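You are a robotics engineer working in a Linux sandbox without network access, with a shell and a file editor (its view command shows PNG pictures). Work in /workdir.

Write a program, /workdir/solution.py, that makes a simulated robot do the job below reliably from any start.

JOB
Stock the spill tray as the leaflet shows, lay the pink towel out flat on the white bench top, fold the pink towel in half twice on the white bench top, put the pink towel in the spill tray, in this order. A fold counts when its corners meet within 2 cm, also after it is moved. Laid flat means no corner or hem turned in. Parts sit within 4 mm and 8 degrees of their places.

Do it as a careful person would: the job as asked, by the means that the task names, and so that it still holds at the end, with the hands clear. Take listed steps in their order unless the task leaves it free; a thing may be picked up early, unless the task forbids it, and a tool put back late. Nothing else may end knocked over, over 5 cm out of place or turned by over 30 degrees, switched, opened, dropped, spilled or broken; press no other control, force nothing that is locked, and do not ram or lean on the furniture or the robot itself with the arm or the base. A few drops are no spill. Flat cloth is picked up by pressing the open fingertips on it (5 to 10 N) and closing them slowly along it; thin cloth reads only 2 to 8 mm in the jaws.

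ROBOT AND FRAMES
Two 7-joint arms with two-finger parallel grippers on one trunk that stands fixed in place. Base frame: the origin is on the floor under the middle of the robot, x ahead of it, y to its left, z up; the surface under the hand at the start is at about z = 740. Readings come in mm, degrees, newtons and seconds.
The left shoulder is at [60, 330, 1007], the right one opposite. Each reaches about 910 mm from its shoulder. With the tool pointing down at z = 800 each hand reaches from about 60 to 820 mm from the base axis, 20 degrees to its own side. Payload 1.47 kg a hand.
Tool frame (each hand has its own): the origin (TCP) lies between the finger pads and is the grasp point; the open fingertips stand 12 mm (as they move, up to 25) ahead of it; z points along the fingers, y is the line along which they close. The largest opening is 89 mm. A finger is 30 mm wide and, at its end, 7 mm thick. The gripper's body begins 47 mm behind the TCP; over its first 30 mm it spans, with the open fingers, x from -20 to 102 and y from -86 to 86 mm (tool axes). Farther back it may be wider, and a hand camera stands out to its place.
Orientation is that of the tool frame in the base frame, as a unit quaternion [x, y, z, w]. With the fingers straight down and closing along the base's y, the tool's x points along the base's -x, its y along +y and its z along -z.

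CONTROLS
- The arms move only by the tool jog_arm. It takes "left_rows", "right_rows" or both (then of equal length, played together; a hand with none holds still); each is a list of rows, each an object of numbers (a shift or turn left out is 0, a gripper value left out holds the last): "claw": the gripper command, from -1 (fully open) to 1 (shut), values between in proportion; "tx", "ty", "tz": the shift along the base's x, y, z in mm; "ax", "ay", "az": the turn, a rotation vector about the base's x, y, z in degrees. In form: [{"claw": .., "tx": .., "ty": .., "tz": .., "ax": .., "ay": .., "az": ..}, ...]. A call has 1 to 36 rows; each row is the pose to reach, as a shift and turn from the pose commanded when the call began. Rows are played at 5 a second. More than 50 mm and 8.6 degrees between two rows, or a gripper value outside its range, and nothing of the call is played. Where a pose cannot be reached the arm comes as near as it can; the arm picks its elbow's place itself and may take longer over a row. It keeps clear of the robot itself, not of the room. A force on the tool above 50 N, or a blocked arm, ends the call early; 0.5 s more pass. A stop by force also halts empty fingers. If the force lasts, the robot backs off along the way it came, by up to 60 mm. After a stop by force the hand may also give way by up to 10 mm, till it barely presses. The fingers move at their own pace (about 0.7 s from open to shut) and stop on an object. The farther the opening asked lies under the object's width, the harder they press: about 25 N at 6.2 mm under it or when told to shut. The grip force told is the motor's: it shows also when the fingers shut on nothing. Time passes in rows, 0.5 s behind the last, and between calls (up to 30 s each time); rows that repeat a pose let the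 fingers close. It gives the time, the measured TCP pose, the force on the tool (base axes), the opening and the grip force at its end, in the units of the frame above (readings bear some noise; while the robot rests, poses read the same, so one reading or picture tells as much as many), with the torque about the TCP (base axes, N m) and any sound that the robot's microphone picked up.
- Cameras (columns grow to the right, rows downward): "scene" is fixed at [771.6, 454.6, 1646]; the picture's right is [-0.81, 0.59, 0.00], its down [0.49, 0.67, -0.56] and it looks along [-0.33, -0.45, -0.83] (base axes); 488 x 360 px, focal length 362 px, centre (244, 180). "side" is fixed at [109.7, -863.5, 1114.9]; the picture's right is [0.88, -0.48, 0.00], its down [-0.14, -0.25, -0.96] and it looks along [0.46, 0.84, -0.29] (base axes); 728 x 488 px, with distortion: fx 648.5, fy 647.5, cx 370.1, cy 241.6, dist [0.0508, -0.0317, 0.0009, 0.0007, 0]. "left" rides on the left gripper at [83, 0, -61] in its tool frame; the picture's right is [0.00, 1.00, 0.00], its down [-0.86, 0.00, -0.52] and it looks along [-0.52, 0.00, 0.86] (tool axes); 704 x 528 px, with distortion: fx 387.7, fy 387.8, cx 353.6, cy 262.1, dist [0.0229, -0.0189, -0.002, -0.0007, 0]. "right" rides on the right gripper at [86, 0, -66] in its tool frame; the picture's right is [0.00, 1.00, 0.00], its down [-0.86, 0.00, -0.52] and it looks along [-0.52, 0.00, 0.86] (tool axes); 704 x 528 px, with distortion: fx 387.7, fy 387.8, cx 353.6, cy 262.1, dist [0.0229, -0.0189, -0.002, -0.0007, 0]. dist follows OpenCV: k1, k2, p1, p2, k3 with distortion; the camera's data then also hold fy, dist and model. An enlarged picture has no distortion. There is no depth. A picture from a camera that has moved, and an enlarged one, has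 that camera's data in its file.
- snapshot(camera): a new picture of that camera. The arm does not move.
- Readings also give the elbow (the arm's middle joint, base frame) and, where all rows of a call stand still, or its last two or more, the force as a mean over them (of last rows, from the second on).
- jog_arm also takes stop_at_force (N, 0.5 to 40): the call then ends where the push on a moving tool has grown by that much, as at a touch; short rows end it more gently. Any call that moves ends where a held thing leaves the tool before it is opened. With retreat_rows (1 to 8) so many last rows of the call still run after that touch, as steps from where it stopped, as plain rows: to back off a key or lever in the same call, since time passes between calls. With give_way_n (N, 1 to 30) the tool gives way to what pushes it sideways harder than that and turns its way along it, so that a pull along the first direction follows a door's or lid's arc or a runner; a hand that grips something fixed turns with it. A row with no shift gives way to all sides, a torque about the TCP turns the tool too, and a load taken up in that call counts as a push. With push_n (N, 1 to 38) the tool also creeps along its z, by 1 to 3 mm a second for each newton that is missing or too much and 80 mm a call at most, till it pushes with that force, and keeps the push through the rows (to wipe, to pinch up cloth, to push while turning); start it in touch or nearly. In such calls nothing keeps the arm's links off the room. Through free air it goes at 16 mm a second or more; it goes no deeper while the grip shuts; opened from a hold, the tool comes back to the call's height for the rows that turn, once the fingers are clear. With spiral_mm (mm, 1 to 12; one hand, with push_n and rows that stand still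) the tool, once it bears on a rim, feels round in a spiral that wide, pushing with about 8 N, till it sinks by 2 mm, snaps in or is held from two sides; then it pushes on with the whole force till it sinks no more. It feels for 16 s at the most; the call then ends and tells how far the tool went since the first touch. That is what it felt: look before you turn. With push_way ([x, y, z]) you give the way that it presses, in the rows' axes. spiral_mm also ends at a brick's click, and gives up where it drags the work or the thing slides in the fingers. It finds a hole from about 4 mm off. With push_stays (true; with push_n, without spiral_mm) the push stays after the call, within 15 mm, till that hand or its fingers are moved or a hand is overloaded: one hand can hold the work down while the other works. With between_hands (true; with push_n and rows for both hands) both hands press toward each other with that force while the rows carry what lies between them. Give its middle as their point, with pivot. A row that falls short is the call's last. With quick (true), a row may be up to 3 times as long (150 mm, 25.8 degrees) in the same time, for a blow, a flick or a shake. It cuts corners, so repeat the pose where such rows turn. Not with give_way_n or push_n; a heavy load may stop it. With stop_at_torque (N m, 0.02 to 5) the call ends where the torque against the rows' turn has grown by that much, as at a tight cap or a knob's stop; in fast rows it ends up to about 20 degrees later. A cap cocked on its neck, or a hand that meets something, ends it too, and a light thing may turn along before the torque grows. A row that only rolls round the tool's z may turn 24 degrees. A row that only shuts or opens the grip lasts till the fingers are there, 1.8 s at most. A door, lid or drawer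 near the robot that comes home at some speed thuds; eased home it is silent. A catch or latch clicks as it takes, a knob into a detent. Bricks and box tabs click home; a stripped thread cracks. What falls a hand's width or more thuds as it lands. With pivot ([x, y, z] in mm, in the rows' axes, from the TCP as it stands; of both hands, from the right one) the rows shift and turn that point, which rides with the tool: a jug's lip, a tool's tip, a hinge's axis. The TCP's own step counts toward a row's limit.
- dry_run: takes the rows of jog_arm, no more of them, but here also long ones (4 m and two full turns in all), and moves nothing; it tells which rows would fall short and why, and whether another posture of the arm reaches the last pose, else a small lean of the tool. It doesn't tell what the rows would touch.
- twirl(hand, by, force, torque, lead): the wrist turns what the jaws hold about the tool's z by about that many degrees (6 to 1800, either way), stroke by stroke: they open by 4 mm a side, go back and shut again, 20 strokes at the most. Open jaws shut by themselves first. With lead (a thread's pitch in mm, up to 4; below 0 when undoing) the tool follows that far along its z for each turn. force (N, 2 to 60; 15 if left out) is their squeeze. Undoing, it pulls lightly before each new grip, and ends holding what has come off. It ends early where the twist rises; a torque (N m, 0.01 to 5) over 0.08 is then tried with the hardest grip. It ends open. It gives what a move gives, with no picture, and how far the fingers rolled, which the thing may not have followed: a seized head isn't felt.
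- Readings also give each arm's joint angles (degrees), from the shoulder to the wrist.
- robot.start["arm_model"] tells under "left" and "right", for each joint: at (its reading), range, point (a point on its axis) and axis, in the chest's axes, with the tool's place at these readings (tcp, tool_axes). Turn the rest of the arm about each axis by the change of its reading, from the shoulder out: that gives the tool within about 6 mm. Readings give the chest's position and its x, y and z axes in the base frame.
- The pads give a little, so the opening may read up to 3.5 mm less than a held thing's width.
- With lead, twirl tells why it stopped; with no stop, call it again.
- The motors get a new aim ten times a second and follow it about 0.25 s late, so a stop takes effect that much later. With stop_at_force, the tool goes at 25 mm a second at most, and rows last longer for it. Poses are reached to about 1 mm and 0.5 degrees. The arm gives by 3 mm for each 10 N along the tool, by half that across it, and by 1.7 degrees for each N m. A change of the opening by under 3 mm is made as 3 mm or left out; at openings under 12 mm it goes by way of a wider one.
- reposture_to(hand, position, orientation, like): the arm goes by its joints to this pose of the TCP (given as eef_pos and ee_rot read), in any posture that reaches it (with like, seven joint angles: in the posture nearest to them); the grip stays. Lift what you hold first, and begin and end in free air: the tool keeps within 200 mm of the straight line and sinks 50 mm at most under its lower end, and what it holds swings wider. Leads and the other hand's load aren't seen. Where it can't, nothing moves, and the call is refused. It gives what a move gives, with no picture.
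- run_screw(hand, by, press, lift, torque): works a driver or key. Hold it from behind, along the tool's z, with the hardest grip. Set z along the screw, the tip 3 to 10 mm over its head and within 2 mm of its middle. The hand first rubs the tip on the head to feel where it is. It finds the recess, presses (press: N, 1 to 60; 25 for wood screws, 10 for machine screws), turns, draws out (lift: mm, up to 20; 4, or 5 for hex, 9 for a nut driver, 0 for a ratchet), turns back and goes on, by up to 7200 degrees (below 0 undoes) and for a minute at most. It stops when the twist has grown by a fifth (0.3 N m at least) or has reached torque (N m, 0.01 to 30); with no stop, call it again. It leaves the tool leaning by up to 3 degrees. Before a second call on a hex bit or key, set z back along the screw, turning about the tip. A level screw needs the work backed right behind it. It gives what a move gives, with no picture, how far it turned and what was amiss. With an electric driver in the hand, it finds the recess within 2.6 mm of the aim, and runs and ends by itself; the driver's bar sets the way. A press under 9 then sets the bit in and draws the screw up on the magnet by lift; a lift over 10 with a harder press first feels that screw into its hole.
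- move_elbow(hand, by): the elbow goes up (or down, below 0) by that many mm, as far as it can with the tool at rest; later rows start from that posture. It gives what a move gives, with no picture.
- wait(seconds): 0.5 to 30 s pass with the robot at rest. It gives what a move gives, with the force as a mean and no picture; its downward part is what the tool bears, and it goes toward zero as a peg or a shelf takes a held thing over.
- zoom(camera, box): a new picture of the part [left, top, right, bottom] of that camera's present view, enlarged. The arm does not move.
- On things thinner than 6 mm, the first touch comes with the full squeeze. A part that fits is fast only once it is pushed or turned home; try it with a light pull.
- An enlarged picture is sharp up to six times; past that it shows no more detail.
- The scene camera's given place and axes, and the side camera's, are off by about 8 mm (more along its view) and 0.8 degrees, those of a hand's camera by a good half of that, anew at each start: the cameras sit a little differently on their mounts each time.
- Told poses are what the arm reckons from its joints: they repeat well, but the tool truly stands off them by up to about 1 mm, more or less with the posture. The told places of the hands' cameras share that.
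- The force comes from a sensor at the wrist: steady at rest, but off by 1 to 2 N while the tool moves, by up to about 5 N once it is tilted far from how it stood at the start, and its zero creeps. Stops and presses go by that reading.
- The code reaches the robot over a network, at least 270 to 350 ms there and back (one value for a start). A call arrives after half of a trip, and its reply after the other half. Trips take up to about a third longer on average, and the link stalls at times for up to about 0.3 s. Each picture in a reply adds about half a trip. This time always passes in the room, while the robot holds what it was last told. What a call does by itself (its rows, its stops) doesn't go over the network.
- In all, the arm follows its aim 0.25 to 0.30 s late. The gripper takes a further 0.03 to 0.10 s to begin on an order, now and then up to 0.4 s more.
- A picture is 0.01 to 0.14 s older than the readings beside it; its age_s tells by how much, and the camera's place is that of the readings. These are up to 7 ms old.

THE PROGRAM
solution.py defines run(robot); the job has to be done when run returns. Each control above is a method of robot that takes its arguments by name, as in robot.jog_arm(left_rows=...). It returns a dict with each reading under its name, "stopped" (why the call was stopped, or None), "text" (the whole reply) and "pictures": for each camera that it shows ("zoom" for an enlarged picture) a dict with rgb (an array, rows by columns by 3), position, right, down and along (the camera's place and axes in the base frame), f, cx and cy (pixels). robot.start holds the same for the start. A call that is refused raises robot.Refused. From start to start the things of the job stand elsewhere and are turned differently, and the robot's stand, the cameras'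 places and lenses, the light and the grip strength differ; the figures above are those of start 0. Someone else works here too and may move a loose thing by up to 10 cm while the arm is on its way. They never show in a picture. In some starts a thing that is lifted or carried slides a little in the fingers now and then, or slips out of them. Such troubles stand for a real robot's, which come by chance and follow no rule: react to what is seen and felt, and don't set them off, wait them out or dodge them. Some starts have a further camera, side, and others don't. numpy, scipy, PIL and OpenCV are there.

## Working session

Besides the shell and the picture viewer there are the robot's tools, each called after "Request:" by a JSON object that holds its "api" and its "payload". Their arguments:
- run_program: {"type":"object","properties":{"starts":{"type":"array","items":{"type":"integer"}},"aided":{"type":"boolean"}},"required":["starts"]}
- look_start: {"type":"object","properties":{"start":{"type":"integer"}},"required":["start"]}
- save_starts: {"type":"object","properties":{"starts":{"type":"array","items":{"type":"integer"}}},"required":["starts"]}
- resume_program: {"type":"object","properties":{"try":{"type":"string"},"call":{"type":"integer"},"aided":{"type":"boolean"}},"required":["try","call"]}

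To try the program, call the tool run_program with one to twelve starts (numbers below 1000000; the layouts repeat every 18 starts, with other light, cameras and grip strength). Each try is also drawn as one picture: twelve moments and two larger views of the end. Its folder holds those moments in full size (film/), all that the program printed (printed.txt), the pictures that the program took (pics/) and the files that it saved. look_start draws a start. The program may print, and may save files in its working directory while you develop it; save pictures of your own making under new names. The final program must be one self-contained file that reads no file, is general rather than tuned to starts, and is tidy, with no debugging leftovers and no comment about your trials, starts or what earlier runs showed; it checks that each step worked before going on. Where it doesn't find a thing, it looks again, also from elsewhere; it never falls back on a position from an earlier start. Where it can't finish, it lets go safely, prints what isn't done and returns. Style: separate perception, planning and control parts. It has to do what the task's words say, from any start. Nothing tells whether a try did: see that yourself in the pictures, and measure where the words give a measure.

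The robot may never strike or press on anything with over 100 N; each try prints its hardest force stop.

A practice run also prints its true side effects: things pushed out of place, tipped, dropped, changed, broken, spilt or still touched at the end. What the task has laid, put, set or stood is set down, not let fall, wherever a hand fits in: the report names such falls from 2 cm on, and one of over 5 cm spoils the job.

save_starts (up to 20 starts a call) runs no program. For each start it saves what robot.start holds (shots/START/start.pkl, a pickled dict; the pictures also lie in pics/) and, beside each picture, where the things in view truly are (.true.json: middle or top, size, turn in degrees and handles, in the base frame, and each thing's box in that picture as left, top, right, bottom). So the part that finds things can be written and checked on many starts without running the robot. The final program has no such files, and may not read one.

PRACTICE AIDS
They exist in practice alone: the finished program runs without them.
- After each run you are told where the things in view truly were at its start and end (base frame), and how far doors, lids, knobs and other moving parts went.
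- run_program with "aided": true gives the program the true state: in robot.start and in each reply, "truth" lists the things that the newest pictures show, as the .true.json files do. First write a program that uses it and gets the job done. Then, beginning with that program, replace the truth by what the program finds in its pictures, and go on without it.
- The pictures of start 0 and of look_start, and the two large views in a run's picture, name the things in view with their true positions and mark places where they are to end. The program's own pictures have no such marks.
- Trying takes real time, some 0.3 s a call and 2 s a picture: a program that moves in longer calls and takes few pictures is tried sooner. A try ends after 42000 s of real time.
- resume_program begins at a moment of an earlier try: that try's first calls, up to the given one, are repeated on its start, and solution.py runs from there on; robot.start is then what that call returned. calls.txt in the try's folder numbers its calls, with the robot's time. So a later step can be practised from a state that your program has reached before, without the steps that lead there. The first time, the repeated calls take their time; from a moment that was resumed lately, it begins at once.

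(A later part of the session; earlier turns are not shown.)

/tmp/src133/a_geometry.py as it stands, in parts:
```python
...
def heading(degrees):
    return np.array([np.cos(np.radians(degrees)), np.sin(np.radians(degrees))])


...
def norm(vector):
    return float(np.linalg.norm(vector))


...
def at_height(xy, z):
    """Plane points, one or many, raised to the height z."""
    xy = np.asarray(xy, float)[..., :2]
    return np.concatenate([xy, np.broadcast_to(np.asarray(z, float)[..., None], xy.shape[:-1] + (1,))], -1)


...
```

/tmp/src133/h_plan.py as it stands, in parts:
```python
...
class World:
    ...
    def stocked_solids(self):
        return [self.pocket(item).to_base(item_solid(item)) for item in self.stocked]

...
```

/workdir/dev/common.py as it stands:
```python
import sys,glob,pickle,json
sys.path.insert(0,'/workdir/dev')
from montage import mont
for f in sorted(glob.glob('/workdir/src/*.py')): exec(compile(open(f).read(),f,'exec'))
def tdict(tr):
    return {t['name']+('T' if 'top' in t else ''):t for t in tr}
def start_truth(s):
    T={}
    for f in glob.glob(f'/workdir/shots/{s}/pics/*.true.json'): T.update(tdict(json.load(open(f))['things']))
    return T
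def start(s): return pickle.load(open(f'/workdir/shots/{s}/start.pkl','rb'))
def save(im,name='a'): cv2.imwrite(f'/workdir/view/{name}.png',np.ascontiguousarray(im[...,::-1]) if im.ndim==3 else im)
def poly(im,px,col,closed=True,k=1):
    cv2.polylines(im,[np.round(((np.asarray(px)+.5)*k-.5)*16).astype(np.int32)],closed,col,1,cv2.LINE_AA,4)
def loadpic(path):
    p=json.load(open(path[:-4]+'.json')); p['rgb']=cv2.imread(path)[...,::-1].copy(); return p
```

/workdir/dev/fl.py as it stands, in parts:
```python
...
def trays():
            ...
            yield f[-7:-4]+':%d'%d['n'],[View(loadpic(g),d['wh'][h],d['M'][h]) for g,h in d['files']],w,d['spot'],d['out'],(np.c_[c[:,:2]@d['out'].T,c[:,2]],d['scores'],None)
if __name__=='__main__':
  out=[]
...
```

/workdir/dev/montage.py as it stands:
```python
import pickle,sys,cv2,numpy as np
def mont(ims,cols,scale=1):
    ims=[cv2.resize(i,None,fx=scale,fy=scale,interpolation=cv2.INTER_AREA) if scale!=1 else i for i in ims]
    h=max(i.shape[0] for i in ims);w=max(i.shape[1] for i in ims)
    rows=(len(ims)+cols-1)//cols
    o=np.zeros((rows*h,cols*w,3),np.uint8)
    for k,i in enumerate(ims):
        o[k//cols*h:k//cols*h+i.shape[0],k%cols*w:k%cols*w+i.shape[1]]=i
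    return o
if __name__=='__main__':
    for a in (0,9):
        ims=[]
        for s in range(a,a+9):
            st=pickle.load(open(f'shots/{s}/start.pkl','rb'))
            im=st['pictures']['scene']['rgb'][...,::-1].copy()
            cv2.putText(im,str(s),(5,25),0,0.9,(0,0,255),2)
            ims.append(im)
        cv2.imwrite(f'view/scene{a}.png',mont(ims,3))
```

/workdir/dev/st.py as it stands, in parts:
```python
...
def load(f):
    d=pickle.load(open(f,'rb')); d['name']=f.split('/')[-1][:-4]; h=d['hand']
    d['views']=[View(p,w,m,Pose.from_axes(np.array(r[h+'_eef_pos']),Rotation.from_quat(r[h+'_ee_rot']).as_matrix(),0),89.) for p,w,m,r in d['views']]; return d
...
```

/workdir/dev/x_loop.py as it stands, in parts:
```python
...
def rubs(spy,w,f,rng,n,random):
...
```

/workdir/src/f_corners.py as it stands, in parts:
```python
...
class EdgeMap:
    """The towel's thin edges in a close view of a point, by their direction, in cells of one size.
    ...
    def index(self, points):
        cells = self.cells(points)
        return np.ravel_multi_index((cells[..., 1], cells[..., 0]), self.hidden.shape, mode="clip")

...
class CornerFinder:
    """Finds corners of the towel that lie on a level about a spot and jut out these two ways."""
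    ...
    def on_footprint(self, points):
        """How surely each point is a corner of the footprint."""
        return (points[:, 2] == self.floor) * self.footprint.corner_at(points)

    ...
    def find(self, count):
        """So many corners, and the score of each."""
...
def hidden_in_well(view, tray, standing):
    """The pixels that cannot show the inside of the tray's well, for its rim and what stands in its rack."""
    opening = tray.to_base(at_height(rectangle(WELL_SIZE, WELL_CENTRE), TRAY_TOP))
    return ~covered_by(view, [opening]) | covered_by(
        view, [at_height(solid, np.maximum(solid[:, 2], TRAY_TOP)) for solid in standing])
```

```bash
cd /workdir && export OMP_NUM_THREADS=1 OPENBLAS_NUM_THREADS=1; python3 - <<'E'
import re
s=open('src/f_corners.py').read()
s=re.sub(r'CORNER_WEIGHTS = \{.*?\}','''CORNER_WEIGHTS = {"votes": 8.2, "near_edges": 40.5, "far_edges": 2.7, "weaker_leg": 18.7, "upright_edge": 18.0,
                  "in_sight": -22.4, "first_on_floor": 2.3, "footprint": 5.0, "apart": -0.04, "same": -17.0}''',s,flags=re.S)
open('src/f_corners.py','w').write(s)
E
cat > dev/fl3.py <<'E'
src=open('/workdir/dev/fl.py').read(); exec(src[:src.index("if __name__")])
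from multiprocessing import Pool
from scipy.spatial.distance import cdist
def part(k):
  out=[]
  for i,(name,vs,w,spot,o,h) in enumerate(trays()):
    if i%2!=k or not any(a in name for a in sys.argv[1:]): continue
    point=spot+at_height(-8*o.sum(0),12); F=CornerFinder([EdgeMap(v,point,hidden_in_well(v,w.tray,w.stocked_solids())) for v in vs],spot,o)
    c,s=F.find(5); fp=F.on_footprint(c); c=np.c_[(c-spot)[:,:2]@o.T,c[:,2]-spot[2]]; od=list(np.argsort(c[:4,2]))+[4]
    e=F.footprint.ends; j=np.unravel_index(e[20:-20,20:-20].argmax(),e[20:-20,20:-20].shape)
    tag=lambda p:'' if h[2] is None else '1234'[cdist([p],h[2]).argmin()] if cdist([p],h[2]).min()<4 else '_'
    out.append((i,'%-9s '%name[:10]+' '.join('%s(%d,%d,%d)%.0f%s'%(tag(c[a]),*c[a].round(),s[a],'f%d'%(fp[a]*9.9) if fp[a]>.1 else '') for a in od)+' M%.0f'%pdist(c[:4,:2]).max()+('' if h[2] is None else '/%.0f'%pdist(h[2][:,:2]).max())))
  return out
cv2.setNumThreads(1)
with Pool(2) as p: print('\n'.join(t for _,t in sorted(sum(p.map(part,[0,1]),[]))))
E
time python3 dev/fl3.py 132_ :
```

```text
132_101_02 1(-5,8,3)33f9 2(1,4,9)44 3(-2,1,15)42 4(-19,5,24)25 _(-2,-3,3)9f4 M20/20
132_101_05 1(-1,6,3)37f9 2(2,5,11)21 3(-7,7,18)41 4(-21,7,22)26 _(-11,3,12)9 M23/22
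132_74_02_ 1(-7,8,3)40f9 2(1,4,7)31 3(-6,4,14)46 4(-17,6,29)48 _(-6,9,9)12 M18/18
132_84_02_ 1(-7,8,3)32f8 2(3,0,7)35 3(-4,9,17)49 4(-16,11,23)27 _(-17,9,18)11 M22/23
132_84_04_ 1(-14,11,3)34f6 2(2,4,6)47 3(-5,8,11)18 4(-19,8,23)39 _(-7,2,3)8f3 M21/20
132_85_02_ 1(-8,13,3)43f9 2(5,8,7)48 3(0,3,17)47 4(-16,11,29)31 _(-11,4,19)13 M21/21
132_85_05_ 1(13,-10,3)43f9 2(17,-9,10)18 3(12,-10,14)38 4(0,-7,35)50 _(17,-8,19)9 M17/16
132_87_04_ 1(8,5,3)53f9 2(7,2,11)25 3(6,3,19)46 4(-9,13,22)32 _(7,-6,3)10f5 M19/18
132_87_06_ 2(4,9,3)31f6 1(-11,14,3)40f9 3(7,6,13)44 4(-13,13,28)54 _(6,3,7)10 M21/21
132_88_02_ 1(-1,14,3)47f9 2(11,2,7)36 _(-7,6,19)14 4(-5,5,28)43 3(5,4,17)12 M18/17
132_88_05_ 1(5,0,3)26f9 2(9,-7,10)34 3(4,3,17)43 4(-6,5,23)21 _(-9,5,12)12 M19/18
132_89_02_ 1(6,5,3)40f9 2(6,3,9)16 3(5,5,16)51 4(-13,5,22)33 _(-16,-2,8)10 M19/19
132_89_04_ 1(2,3,3)24f9 2(10,2,8)45 3(4,7,13)27 4(-13,6,21)25 _(11,4,15)12 M23/23
132_89_06_ 1(7,12,3)47f9 2(10,3,9)15 3(3,6,15)42 4(-13,13,24)25 _(-12,6,18)13 M25/25
132_94_02_ 1(-8,7,3)15f9 2(7,6,7)37 3(2,3,15)38 4(-14,6,28)50 _(-17,2,13)15 M21/20
132_94_04_ 1(-12,13,3)48f9 2(12,1,7)46 3(7,4,13)16 4(-8,5,23)35 _(4,2,4)12 M27/27
132_95_04_ 1(-4,9,3)46f9 2(3,-1,8)29 3(-3,5,14)31 4(-17,5,30)51 _(-5,0,3)12f4 M21/21
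132_96_02_ 1(-2,-7,3)16f8 2(12,-6,6)40 3(9,-6,15)25 4(3,-3,28)46 _(3,-7,22)13 M14/13
132_97_03_ 1(0,7,3)48f9 2(2,3,11)23 3(-10,5,21)46 4(-19,10,25)49 _(-10,3,13)13 M22/22
108:591   (3,-12,3)11f9 (-12,-1,3)37f9 (8,-3,13)45 (4,0,24)53 (2,2,18)10 M20
108:808   (-10,7,3)33f8 (5,6,15)53 (-12,1,19)13 (-12,4,26)46 (1,5,10)11 M18
108:1043  (3,10,3)39f9 (10,-1,9)20 (4,5,13)43 (-12,7,29)47 (-12,2,20)12 M23
108:1265  (-2,3,3)34f9 (8,-2,6)36 (5,4,19)48 (0,-2,26)49 (1,5,10)11 M11
109:457   (-15,4,3)17f9 (-4,6,8)30 (1,3,12)52 (-16,2,26)42 (-5,2,3)12f5 M17
109:646   (1,2,3)14f5 (2,5,7)53 (-1,3,10)9 (0,5,15)34 (1,-8,3)8f3 M4
109:880   (-19,2,3)25f9 (0,4,12)53 (-11,6,15)11 (-8,0,22)43 (-2,-1,5)11 M19
109:1228  (-20,9,3)44f9 (-8,4,4)19 (0,4,12)49 (-16,2,24)46 (-19,2,15)11 M21
109:1433  (-8,9,3)33f9 (-1,0,3)10f3 (1,5,6)48 (0,5,15)15 (-5,4,3)9f4 M11
110:755   (3,4,3)43f9 (3,0,9)24 (8,-2,18)51 (-5,-9,22)45 (5,3,14)10 M15
111:351   (-12,11,3)41f8 (2,7,5)17 (6,6,12)41 (-11,9,28)46 (-13,9,20)9 M19
111:555   (9,4,3)55f7 (5,-3,6)8 (12,3,7)9 (8,5,11)25 (-3,2,3)8f2 M9
111:773   (-10,1,3)20f6 (4,3,5)10 (8,6,10)42 (2,2,20)44 (10,-1,15)10 M19
111:1127  (2,9,3)37f9 (7,7,8)21 (4,4,16)42 (-10,7,25)48 (4,1,3)11f8 M17
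112:388   (-6,3,3)25f9 (9,-2,5)29 (5,5,16)40 (-13,7,26)48 (-16,5,3)13f2 M24
112:1011  (-11,6,3)45f9 (2,-1,3)18f5 (13,0,11)47 (3,-2,23)38 (0,1,17)13 M25
112:1243  (-27,4,3)15f8 (6,7,11)47 (-13,9,12)20 (-11,8,23)18 (-12,8,18)13 M33
112:2319  (6,-5,3)23f7 (-11,0,3)28f9 (8,1,13)42 (3,-2,27)48 (6,-3,9)11 M19
112:3119  (-9,10,3)42f9 (3,2,3)18f9 (8,4,8)48 (-13,5,22)33 (7,6,15)16 M21
112:3312  (1,0,3)16f9 (-7,6,3)27f9 (7,4,7)48 (-8,1,27)43 (7,6,15)14 M15
113:406   (-17,2,3)24f8 (2,4,14)42 (-16,-9,15)11 (-10,-5,25)51 (-7,-4,3)8f5 M22
113:617   (-14,11,3)35f9 (0,4,8)21 (-1,7,14)39 (-18,3,23)49 (-9,2,3)11f4 M18
114:672   (1,-12,3)9f4 (-15,4,3)22f9 (7,5,14)40 (-10,3,23)24 (-45,2,3)9f3 M23
114:934   (-11,8,3)16f9 (2,7,7)29 (4,3,15)43 (-13,6,27)30 (-1,-6,3)9f2 M17
115:458   (-16,3,3)25f9 (1,4,11)48 (-11,5,14)13 (-6,4,22)36 (2,5,15)10 M17
117:424   (-17,14,3)51f9 (-4,9,5)29 (5,6,11)49 (-11,6,25)46 (-14,7,17)13 M23
117:617   (-15,8,3)43f9 (1,4,5)17 (4,4,12)53 (-13,5,24)37 (5,6,17)14 M19
117:791   (1,6,3)50f9 (4,0,8)13 (5,5,14)31 (-16,7,21)41 (-16,-5,3)10 M21
117:1045  (-13,10,3)52f8 (5,1,14)46 (0,-9,19)11 (2,-1,25)25 (-2,-15,3)11f4 M23
117:1394  (-14,9,3)29f9 (-2,7,7)37 (5,5,16)53 (-6,3,21)43 (-4,3,3)13f5 M19
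117:1599  (5,-10,3)16f7 (-6,-3,3)30f9 (9,-1,14)52 (3,-1,26)46 (8,-4,8)13 M15
118:455   (-21,6,3)35f9 (1,3,10)46 (-13,4,15)11 (-10,6,22)25 (-9,2,5)10 M22
118:674   (-15,12,3)47f8 (2,-2,6)25 (-2,7,15)33 (-18,6,26)50 (-20,6,18)11 M22
118:943   (-1,2,3)11 (-19,4,3)27f9 (2,5,9)46 (-3,3,16)37 (3,5,20)10 M21
118:1525  (-21,0,3)17f8 (2,1,5)50 (-6,-7,11)14 (-2,-4,20)42 (-3,4,15)10 M23
118:1789  (-30,13,3)44f9 (-1,6,5)28 (2,1,11)40 (-12,1,23)51 (-2,1,3)11f7 M34
118:1987  (-19,4,3)31f9 (0,4,8)40 (-16,6,10)12 (-5,5,20)45 (-8,3,13)9 M19
118:2261  (-20,1,3)22f9 (1,3,10)43 (-13,6,11)10 (-5,7,20)49 (-8,2,6)8 M21
118:2470  (-11,4,3)27f7 (5,-10,7)37 (1,4,13)49 (-8,5,23)37 (-10,4,16)11 M21
118:2705  (-1,-2,3)14f4 (1,4,7)48 (-12,4,12)11 (-9,6,19)31 (-13,0,3)10f5 M13
119:595   (-8,5,3)25f6 (1,3,6)37 (3,4,13)11 (-4,-5,19)43 (-22,5,3)11f7 M11
119:841   (-16,3,3)11f5 (-7,0,3)14f8 (1,7,14)44 (-2,1,21)42 (1,6,27)10 M17
119:1068  (-8,3,3)14f6 (1,5,12)46 (0,-2,18)40 (2,6,26)10 (-17,2,3)9f7 M10
119:1393  (-18,7,3)17f9 (-6,7,5)26 (2,4,10)45 (-7,1,24)43 (-10,2,10)12 M20
119:1738  (4,1,3)44f9 (-16,-8,6)10 (-14,-5,9)7 (-11,-3,12)31 (-11,4,3)6f3 M22
119:1905  (-10,9,3)32f9 (-2,6,4)17 (0,7,13)48 (-4,6,26)40 (-6,7,19)14 M10
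real	0m59.110s
user	1m50.697s
sys	0m2.683s
```

```bash
cd /workdir && export OMP_NUM_THREADS=1 OPENBLAS_NUM_THREADS=1; for r in 129_start72 132_start74 133_start108; do grep -h "^GATHERED\|^INNER_LEAD\|^BRING_BACK\|^TAKE_STACK\|^STACK_PINCH" runs/$r/solution.py; echo; done; (python3 dev/un.py 133 0 & python3 dev/un.py 133 1; wait); cat > dev/pairs.py <<'E'
exec(open('/workdir/dev/common.py').read())
np.set_printoptions(precision=1,suppress=True,linewidth=170)
H=sorted((n,t) for k in(0,1) for n,c,s,t in pickle.load(open('/tmp/hid%d.pkl'%k,'rb')) if n[:3]=='132')
rows=[]
for (a,b),(c,t) in zip(H,H[1:]):
    if 'bench' in a and 'tray' in c: rows.append((132,b[1:3,0].max()-b[0,0],b[2,1]-b[0,1],b[3,0]-b[0,0],t[1:3,0].max()-t[0,0],t[2,1]-t[0,1],t[3,0]-t[0,0],1))
B=np.array([t[:,:2]-t[0,:2] for n,t in H if 'bench' in n]); print('132 bench',np.median(B,0).tolist(),B.std(0).round(1).tolist())
for f in sorted(glob.glob('/tmp/un_133_*.pkl')):
    L=pickle.load(open(f,'rb'))
    def loc(d): c=d['corners'][d['scores']>14]-d['spot']; c=np.c_[c[:,:2]@d['out'].T,c[:,2]]; return c[np.argsort(c[:,2]+.01*c[:,0])]
    for a,c in zip(L,L[1:]):
        if c['tray']:
            b,t=loc(a),loc(c)
            if b[0,2]<5 and len(t)>2: rows.append((133,b[1:-1,0].max(initial=-9)-b[0,0],b[-2,1]-b[0,1],b[-1,0]-b[0,0],t[1:-1,0].max()-t[0,0],t[-2,1]-t[0,1],t[-1,0]-t[0,0],len(t)==4))
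R=np.array(sorted(rows,key=lambda r:r[1])); print(' '.join('%s%d>%d%s'%('*'*int(r[0]==132),round(r[1]),round(r[4]),'' if r[7] else 'h') for r in R))
for k in(132,133): print(k,R[R[:,0]==k].mean(0)[1:],R[R[:,0]==k].std(0)[1:])
print(np.corrcoef(R[:,1:].T)[:3].round(2).tolist())
E
python3 dev/pairs.py
```

```text
BRING_BACK = ((142, 104), (120, 110), (87, 92), (56, 64), (34, 38), (19, 18), (13, 3))
INNER_LEAD = 7.0
GATHERED = {"left": 38.0, "right": 35.0}
STACK_PINCH = Pinch(66.0, 14.0, 4, 12.5)
TAKE_STACK, STACK_LANE = (2, 6, 5, STACK_PINCH.opening), 55.0

BRING_BACK = ((142, 104), (120, 110), (87, 92), (56, 64), (34, 38), (19, 18), (13, 3))
INNER_LEAD = 8.0
GATHERED = {"left": 30.0, "right": 25.0}
STACK_PINCH = Pinch(66.0, 14.0, 4, 12.5)
TAKE_STACK, STACK_LANE = (2, 6, 5, STACK_PINCH.opening), 55.0

BRING_BACK = ((142, 104), (120, 110), (87, 92), (55, 64), (32, 38), (17, 18), (11, 3))
INNER_LEAD = 10.5
GATHERED = {"left": 21.0, "right": 16.0}
STACK_PINCH = Pinch(66.0, 14.0, 4, 12.5)
TAKE_STACK, STACK_LANE = (2, 6, 5, STACK_PINCH.opening), 55.0

132 bench [[0.0, 0.0], [2.44226401943342, -0.05692204670042403], [2.6901236636455668, 1.4341244182411748], [-9.130594640902482, -1.3432936337690284]] [[0.0, 0.0], [2.9, 3.0], [4.0, 3.5], [7.9, 3.3]]
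*0>2 *0>3 *0>-2 *1>9 *1>2 *1>12 *1>1 *3>12 *3>7 *3>3 *3>13 *3>24 3>8h *3>15 *3>18 4>5 4>14 4>10 4>14 *4>2 *4>13 *5>5 *5>15 5>10 5>16 5>19 5>15 5>5 *5>7 6>17 7>20 7>19h 7>22h 7>32 7>20 7>7 7>15 7>4h 8>19 8>15h 8>15 8>18 9>17 9>19 9>18h 10>24 10>20h 10>22 11>17h 13>18h 13>33 13>16 13>21h 14>22h 15>19h 16>23 19>21h
132 [  2.5   0.5 -10.5   8.5  -3.3 -10.2   1. ] [1.7 3.3 2.9 6.6 4.5 7.3 0. ]
133 [ 8.5  2.  -1.5 17.1 -2.1  4.7  0.7] [3.7 3.  6.  6.3 4.1 9.2 0.5]
[[1.0, 0.13, 0.87, 0.66, 0.14, 0.71, -0.51], [0.13, 1.0, 0.17, 0.21, 0.36, 0.27, -0.25], [0.87, 0.17, 1.0, 0.54, 0.28, 0.76, -0.48]]
```

```bash
cd /workdir && export OMP_NUM_THREADS=1 OPENBLAS_NUM_THREADS=1; cat > dev/simrub.py <<'E'
exec(open('/workdir/dev/common.py').read())
rng=np.random.default_rng(0)
H=sorted((n,t) for k in(0,1) for n,c,s,t in pickle.load(open('/tmp/hid%d.pkl'%k,'rb')) if n[:3]=='132')
A=[t[:,:2] for n,t in H if 'tray' in n]; Bn=[t[:,:2] for n,t in H if 'bench' in n]; B=[]; Bb=[]
for f in sorted(glob.glob('/tmp/un_133_*.pkl')):
    for d in pickle.load(open(f,'rb')):
        c=d['corners'][d['scores']>14]-d['spot']; c=np.c_[c[:,:2]@d['out'].T,c[:,2]]; c=c[np.argsort(c[:,2]+.2*c[:,0])]
        (B if d['tray'] else Bb).append(c[:,:2])
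print('bench counts',np.bincount([len(c) for c in Bb]),'tray',np.bincount([len(c) for c in B]))
R=[eval(l.split('RUB')[1]) for l in open('/tmp/rubs.txt')]; R=[r for r in R if r['push']>=3 and r['inset']>=30]
V=np.array([r['v'] for r in R]); X=np.c_[np.maximum(V,0),np.minimum(V,0)]; Y=np.array([r['moved'] for r in R]); Y=(Y-Y[:,:1]).reshape(-1,8); W=np.linalg.lstsq(X,Y,rcond=None)[0]; res=Y-X@W
FOL=np.array([0,.24,.42,.62]); S=np.array([(0,0)]+[r*heading(a) for r in(8,13,18) for a in range(0,360,20)])
def plan(c,pen):
    g=np.array([(pdist(c+FOL[:,None]*s)**8).sum()**.125+pen*norm(s) for s in S]); s=S[g.argmin()]; return s,pdist(c+FOL[:,None]*s).max()
def sim(c,most,hope,pen):
    if len(c)<4: return 0,0
    for k in range(most+1):
        o=c+rng.normal(0,.6,c.shape)
        if pdist(o).max()<18.6: return 1,k
        s,p=plan(o,pen)
        if k==most or p>hope or not s.any(): return 0,k
        c=c+(np.r_[np.maximum(s,0),np.minimum(s,0)]@W+res[rng.integers(len(res))]*norm(s)/14).reshape(4,2)
for name,D in(('132',A),('132+3',[c+[[-1.5,0],[0,0],[3,0],[3,0]] for c in A]),('133',B),('bench133',[c for c in Bb if len(c)==4 and pdist(c).max()>18.6])):
    for par in((0,0,0),(2,18.6,.1),(3,18.6,.1),(3,20,.1),(3,20,.03)):
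        r=np.mean([sim(c,*par) for c in D for _ in range(12)],0); print(name,par,r.round(2),'calls/success %.0f'%((260+52*r[1])/max(r[0],.01)))
E
time python3 dev/simrub.py; sed -n 1,62p src/i_cloth_plan.py; grep -n "def fingertip_lead" -A22 src/h_plan.py; grep -n "def has_folds" -A8 src/e_cloth.py; grep -n "def shift_from" -A20 src/e_cloth.py
```

```text
bench counts [ 0  0  3 39 21] tray [ 0  0  4 17 25]
132 (0, 0, 0) [0.26 0.  ] calls/success 1005
132 (2, 18.6, 0.1) [0.79 0.57] calls/success 367
132 (3, 18.6, 0.1) [0.76 0.54] calls/success 380
132 (3, 20, 0.1) [0.8  0.64] calls/success 365
132 (3, 20, 0.03) [0.81 0.71] calls/success 368
132+3 (0, 0, 0) [0.56 0.  ] calls/success 463
132+3 (2, 18.6, 0.1) [0.84 0.27] calls/success 326
132+3 (3, 18.6, 0.1) [0.87 0.3 ] calls/success 318
132+3 (3, 20, 0.1) [0.84 0.33] calls/success 331
132+3 (3, 20, 0.03) [0.86 0.32] calls/success 323
133 (0, 0, 0) [0.22 0.  ] calls/success 1206
133 (2, 18.6, 0.1) [0.34 0.17] calls/success 790
133 (3, 18.6, 0.1) [0.33 0.16] calls/success 819
133 (3, 20, 0.1) [0.36 0.22] calls/success 760
133 (3, 20, 0.03) [0.36 0.27] calls/success 768
bench133 (0, 0, 0) [0. 0.] calls/success 26000
bench133 (2, 18.6, 0.1) [0.08 0.14] calls/success 3207
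bench133 (3, 18.6, 0.1) [0.04 0.15] calls/success 6431
bench133 (3, 20, 0.1) [0.14 0.39] calls/success 2018
bench133 (3, 20, 0.03) [0.22 0.56] calls/success 1300


# ======================================================================================
# Planning: room for handling the towel
# ======================================================================================

HANG_Z = 1160.0
LAY_Z = 772.0
SHUT = 10.0
ARMS_APART, WRISTS_APART = 85.0, 180.0


@dataclass(frozen=True)
class Pinch:
    """How cloth is taken: from which opening, with what push, on how many layers, the least it then reads,
    and how far inside a tip."""
    opening: float
    push: float
    layers: int
    least: float
    inset: float = 0.0

    @property
    def z(self):
        return BENCH_Z + fingertip_lead(0) + 0.55 * self.layers * TOWEL_LAYER

    def after(self, misses):
        """The wider and firmer pinch that is tried after so many misses."""
        return replace(self, opening=min(self.opening + 8 * (misses % 4), 86.0), push=self.push + misses % 4)


def is_steady(hand, pose):
    """Near the shoulder, fingers that lean away from it bring two pairs of joints in line, and the arm may swing."""
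    outward = (pose.pos - SHOULDER[hand])[:2]
    return norm(outward) > 520 or pose.lean @ unit(outward) < 3


def pinch_poses(hand, xy, way, pinch, lean=0.0):
    """The poses at xy that close across this way and lean along it, the one that winds the wrist less first."""
    middle = middle_yaw(hand, xy)
    yaws = sorted((wound(hand, xy, bearing(way) + turn) for turn in (0, 180)), key=lambda yaw: abs(yaw - middle))
    poses = [Pose(at_height(xy, pinch.z), yaw, lean * way) for yaw in yaws]
    return [pose for pose in poses if can_take(hand, pose) and is_steady(hand, pose)]


def hovering(pose):
    """Where a hand checks the towel's place before it comes down to this pose."""
    return pose.shifted(at_height(-1.5 * pose.lean, LOOK_BACK))


def leaning_out(hand, pose):
    """The pose, its fingers leant so that the wrist is neither out of reach nor right over the shoulder."""
    outward, distance = unit((pose.pos - SHOULDER[hand])[:2]), norm((pose.pos - SHOULDER[hand])[:2])
    pose = replace(pose, lean=pose.lean - max(210.0 - distance, 0.0) / 4.3 * outward)
    leant = (replace(pose, lean=pose.lean + angle * outward) for angle in np.arange(0.0, 31.0, 3.0))
    return next((option for option in leant if in_reach(hand, option.shifted(10 * outward))), pose)


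class Room:
    """The space that the towel and the hands have on the bench."""

    def __init__(self, world):
80:    def has_folds(self, count):
81-        """Whether it has the shape of the towel lying flat, or folded in half so many times."""
82-        size, slack = TOWEL_SHAPES[count]
83-        if count == 0 and (self.cover < 0.96 or sum(tip.doubt < 3.2 for tip in self.tips()) < 4):
84-            return False
85-        return bool(np.all(np.less(self.misfit(size), slack)))
86-
87-    def side_facing(self, way):
88-        """The corners, beginning with the ends of the side that faces that way."""
107:    def shift_from(self, earlier, around, most=14):
108-        """How far the outline around a spot lies from an earlier one; None if it is not the same there."""
109-        points = self.outline[self.seen & (np.linalg.norm(self.outline - around, axis=1) < 110)]
110-        if len(points) < 25:
111-            return None
112-        shifts = LevelMap((-most - 2,) * 2, (most + 3,) * 2, 1.0).points.reshape(-1, 2)
113-        misses = np.minimum(cKDTree(earlier.outline).query(points[None] - shifts[:, None])[0], 10).mean(1)
114-        best = np.argmin(misses + 0.02 * np.linalg.norm(shifts, axis=1))
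115-        return shifts[best] if misses[best] < 5.5 and norm(shifts[best]) < most else None
116-
117-
118-def towel_mask(view):
119-    mask = cv2.morphologyEx(tint_mask(view, PINK).astype(np.uint8), cv2.MORPH_OPEN, np.ones((2, 2)))
120-    return cv2.morphologyEx(mask, cv2.MORPH_CLOSE, np.ones((3, 3)))
121-
122-
123-def creasing(view, xy, radius=22.0):
124-    """How steeply the towel's shade changes about this spot."""
125-    if not hasattr(view, "creases"):
126-        shade = np.log(cv2.GaussianBlur(view.rgb.sum(2, dtype=np.float32), (0, 0), 1.0) + 10)
127-        rows, columns = np.nonzero(cv2.erode(towel_mask(view), np.ones((7, 7))))
real	0m2.833s
user	0m2.775s
sys	0m0.040s
```

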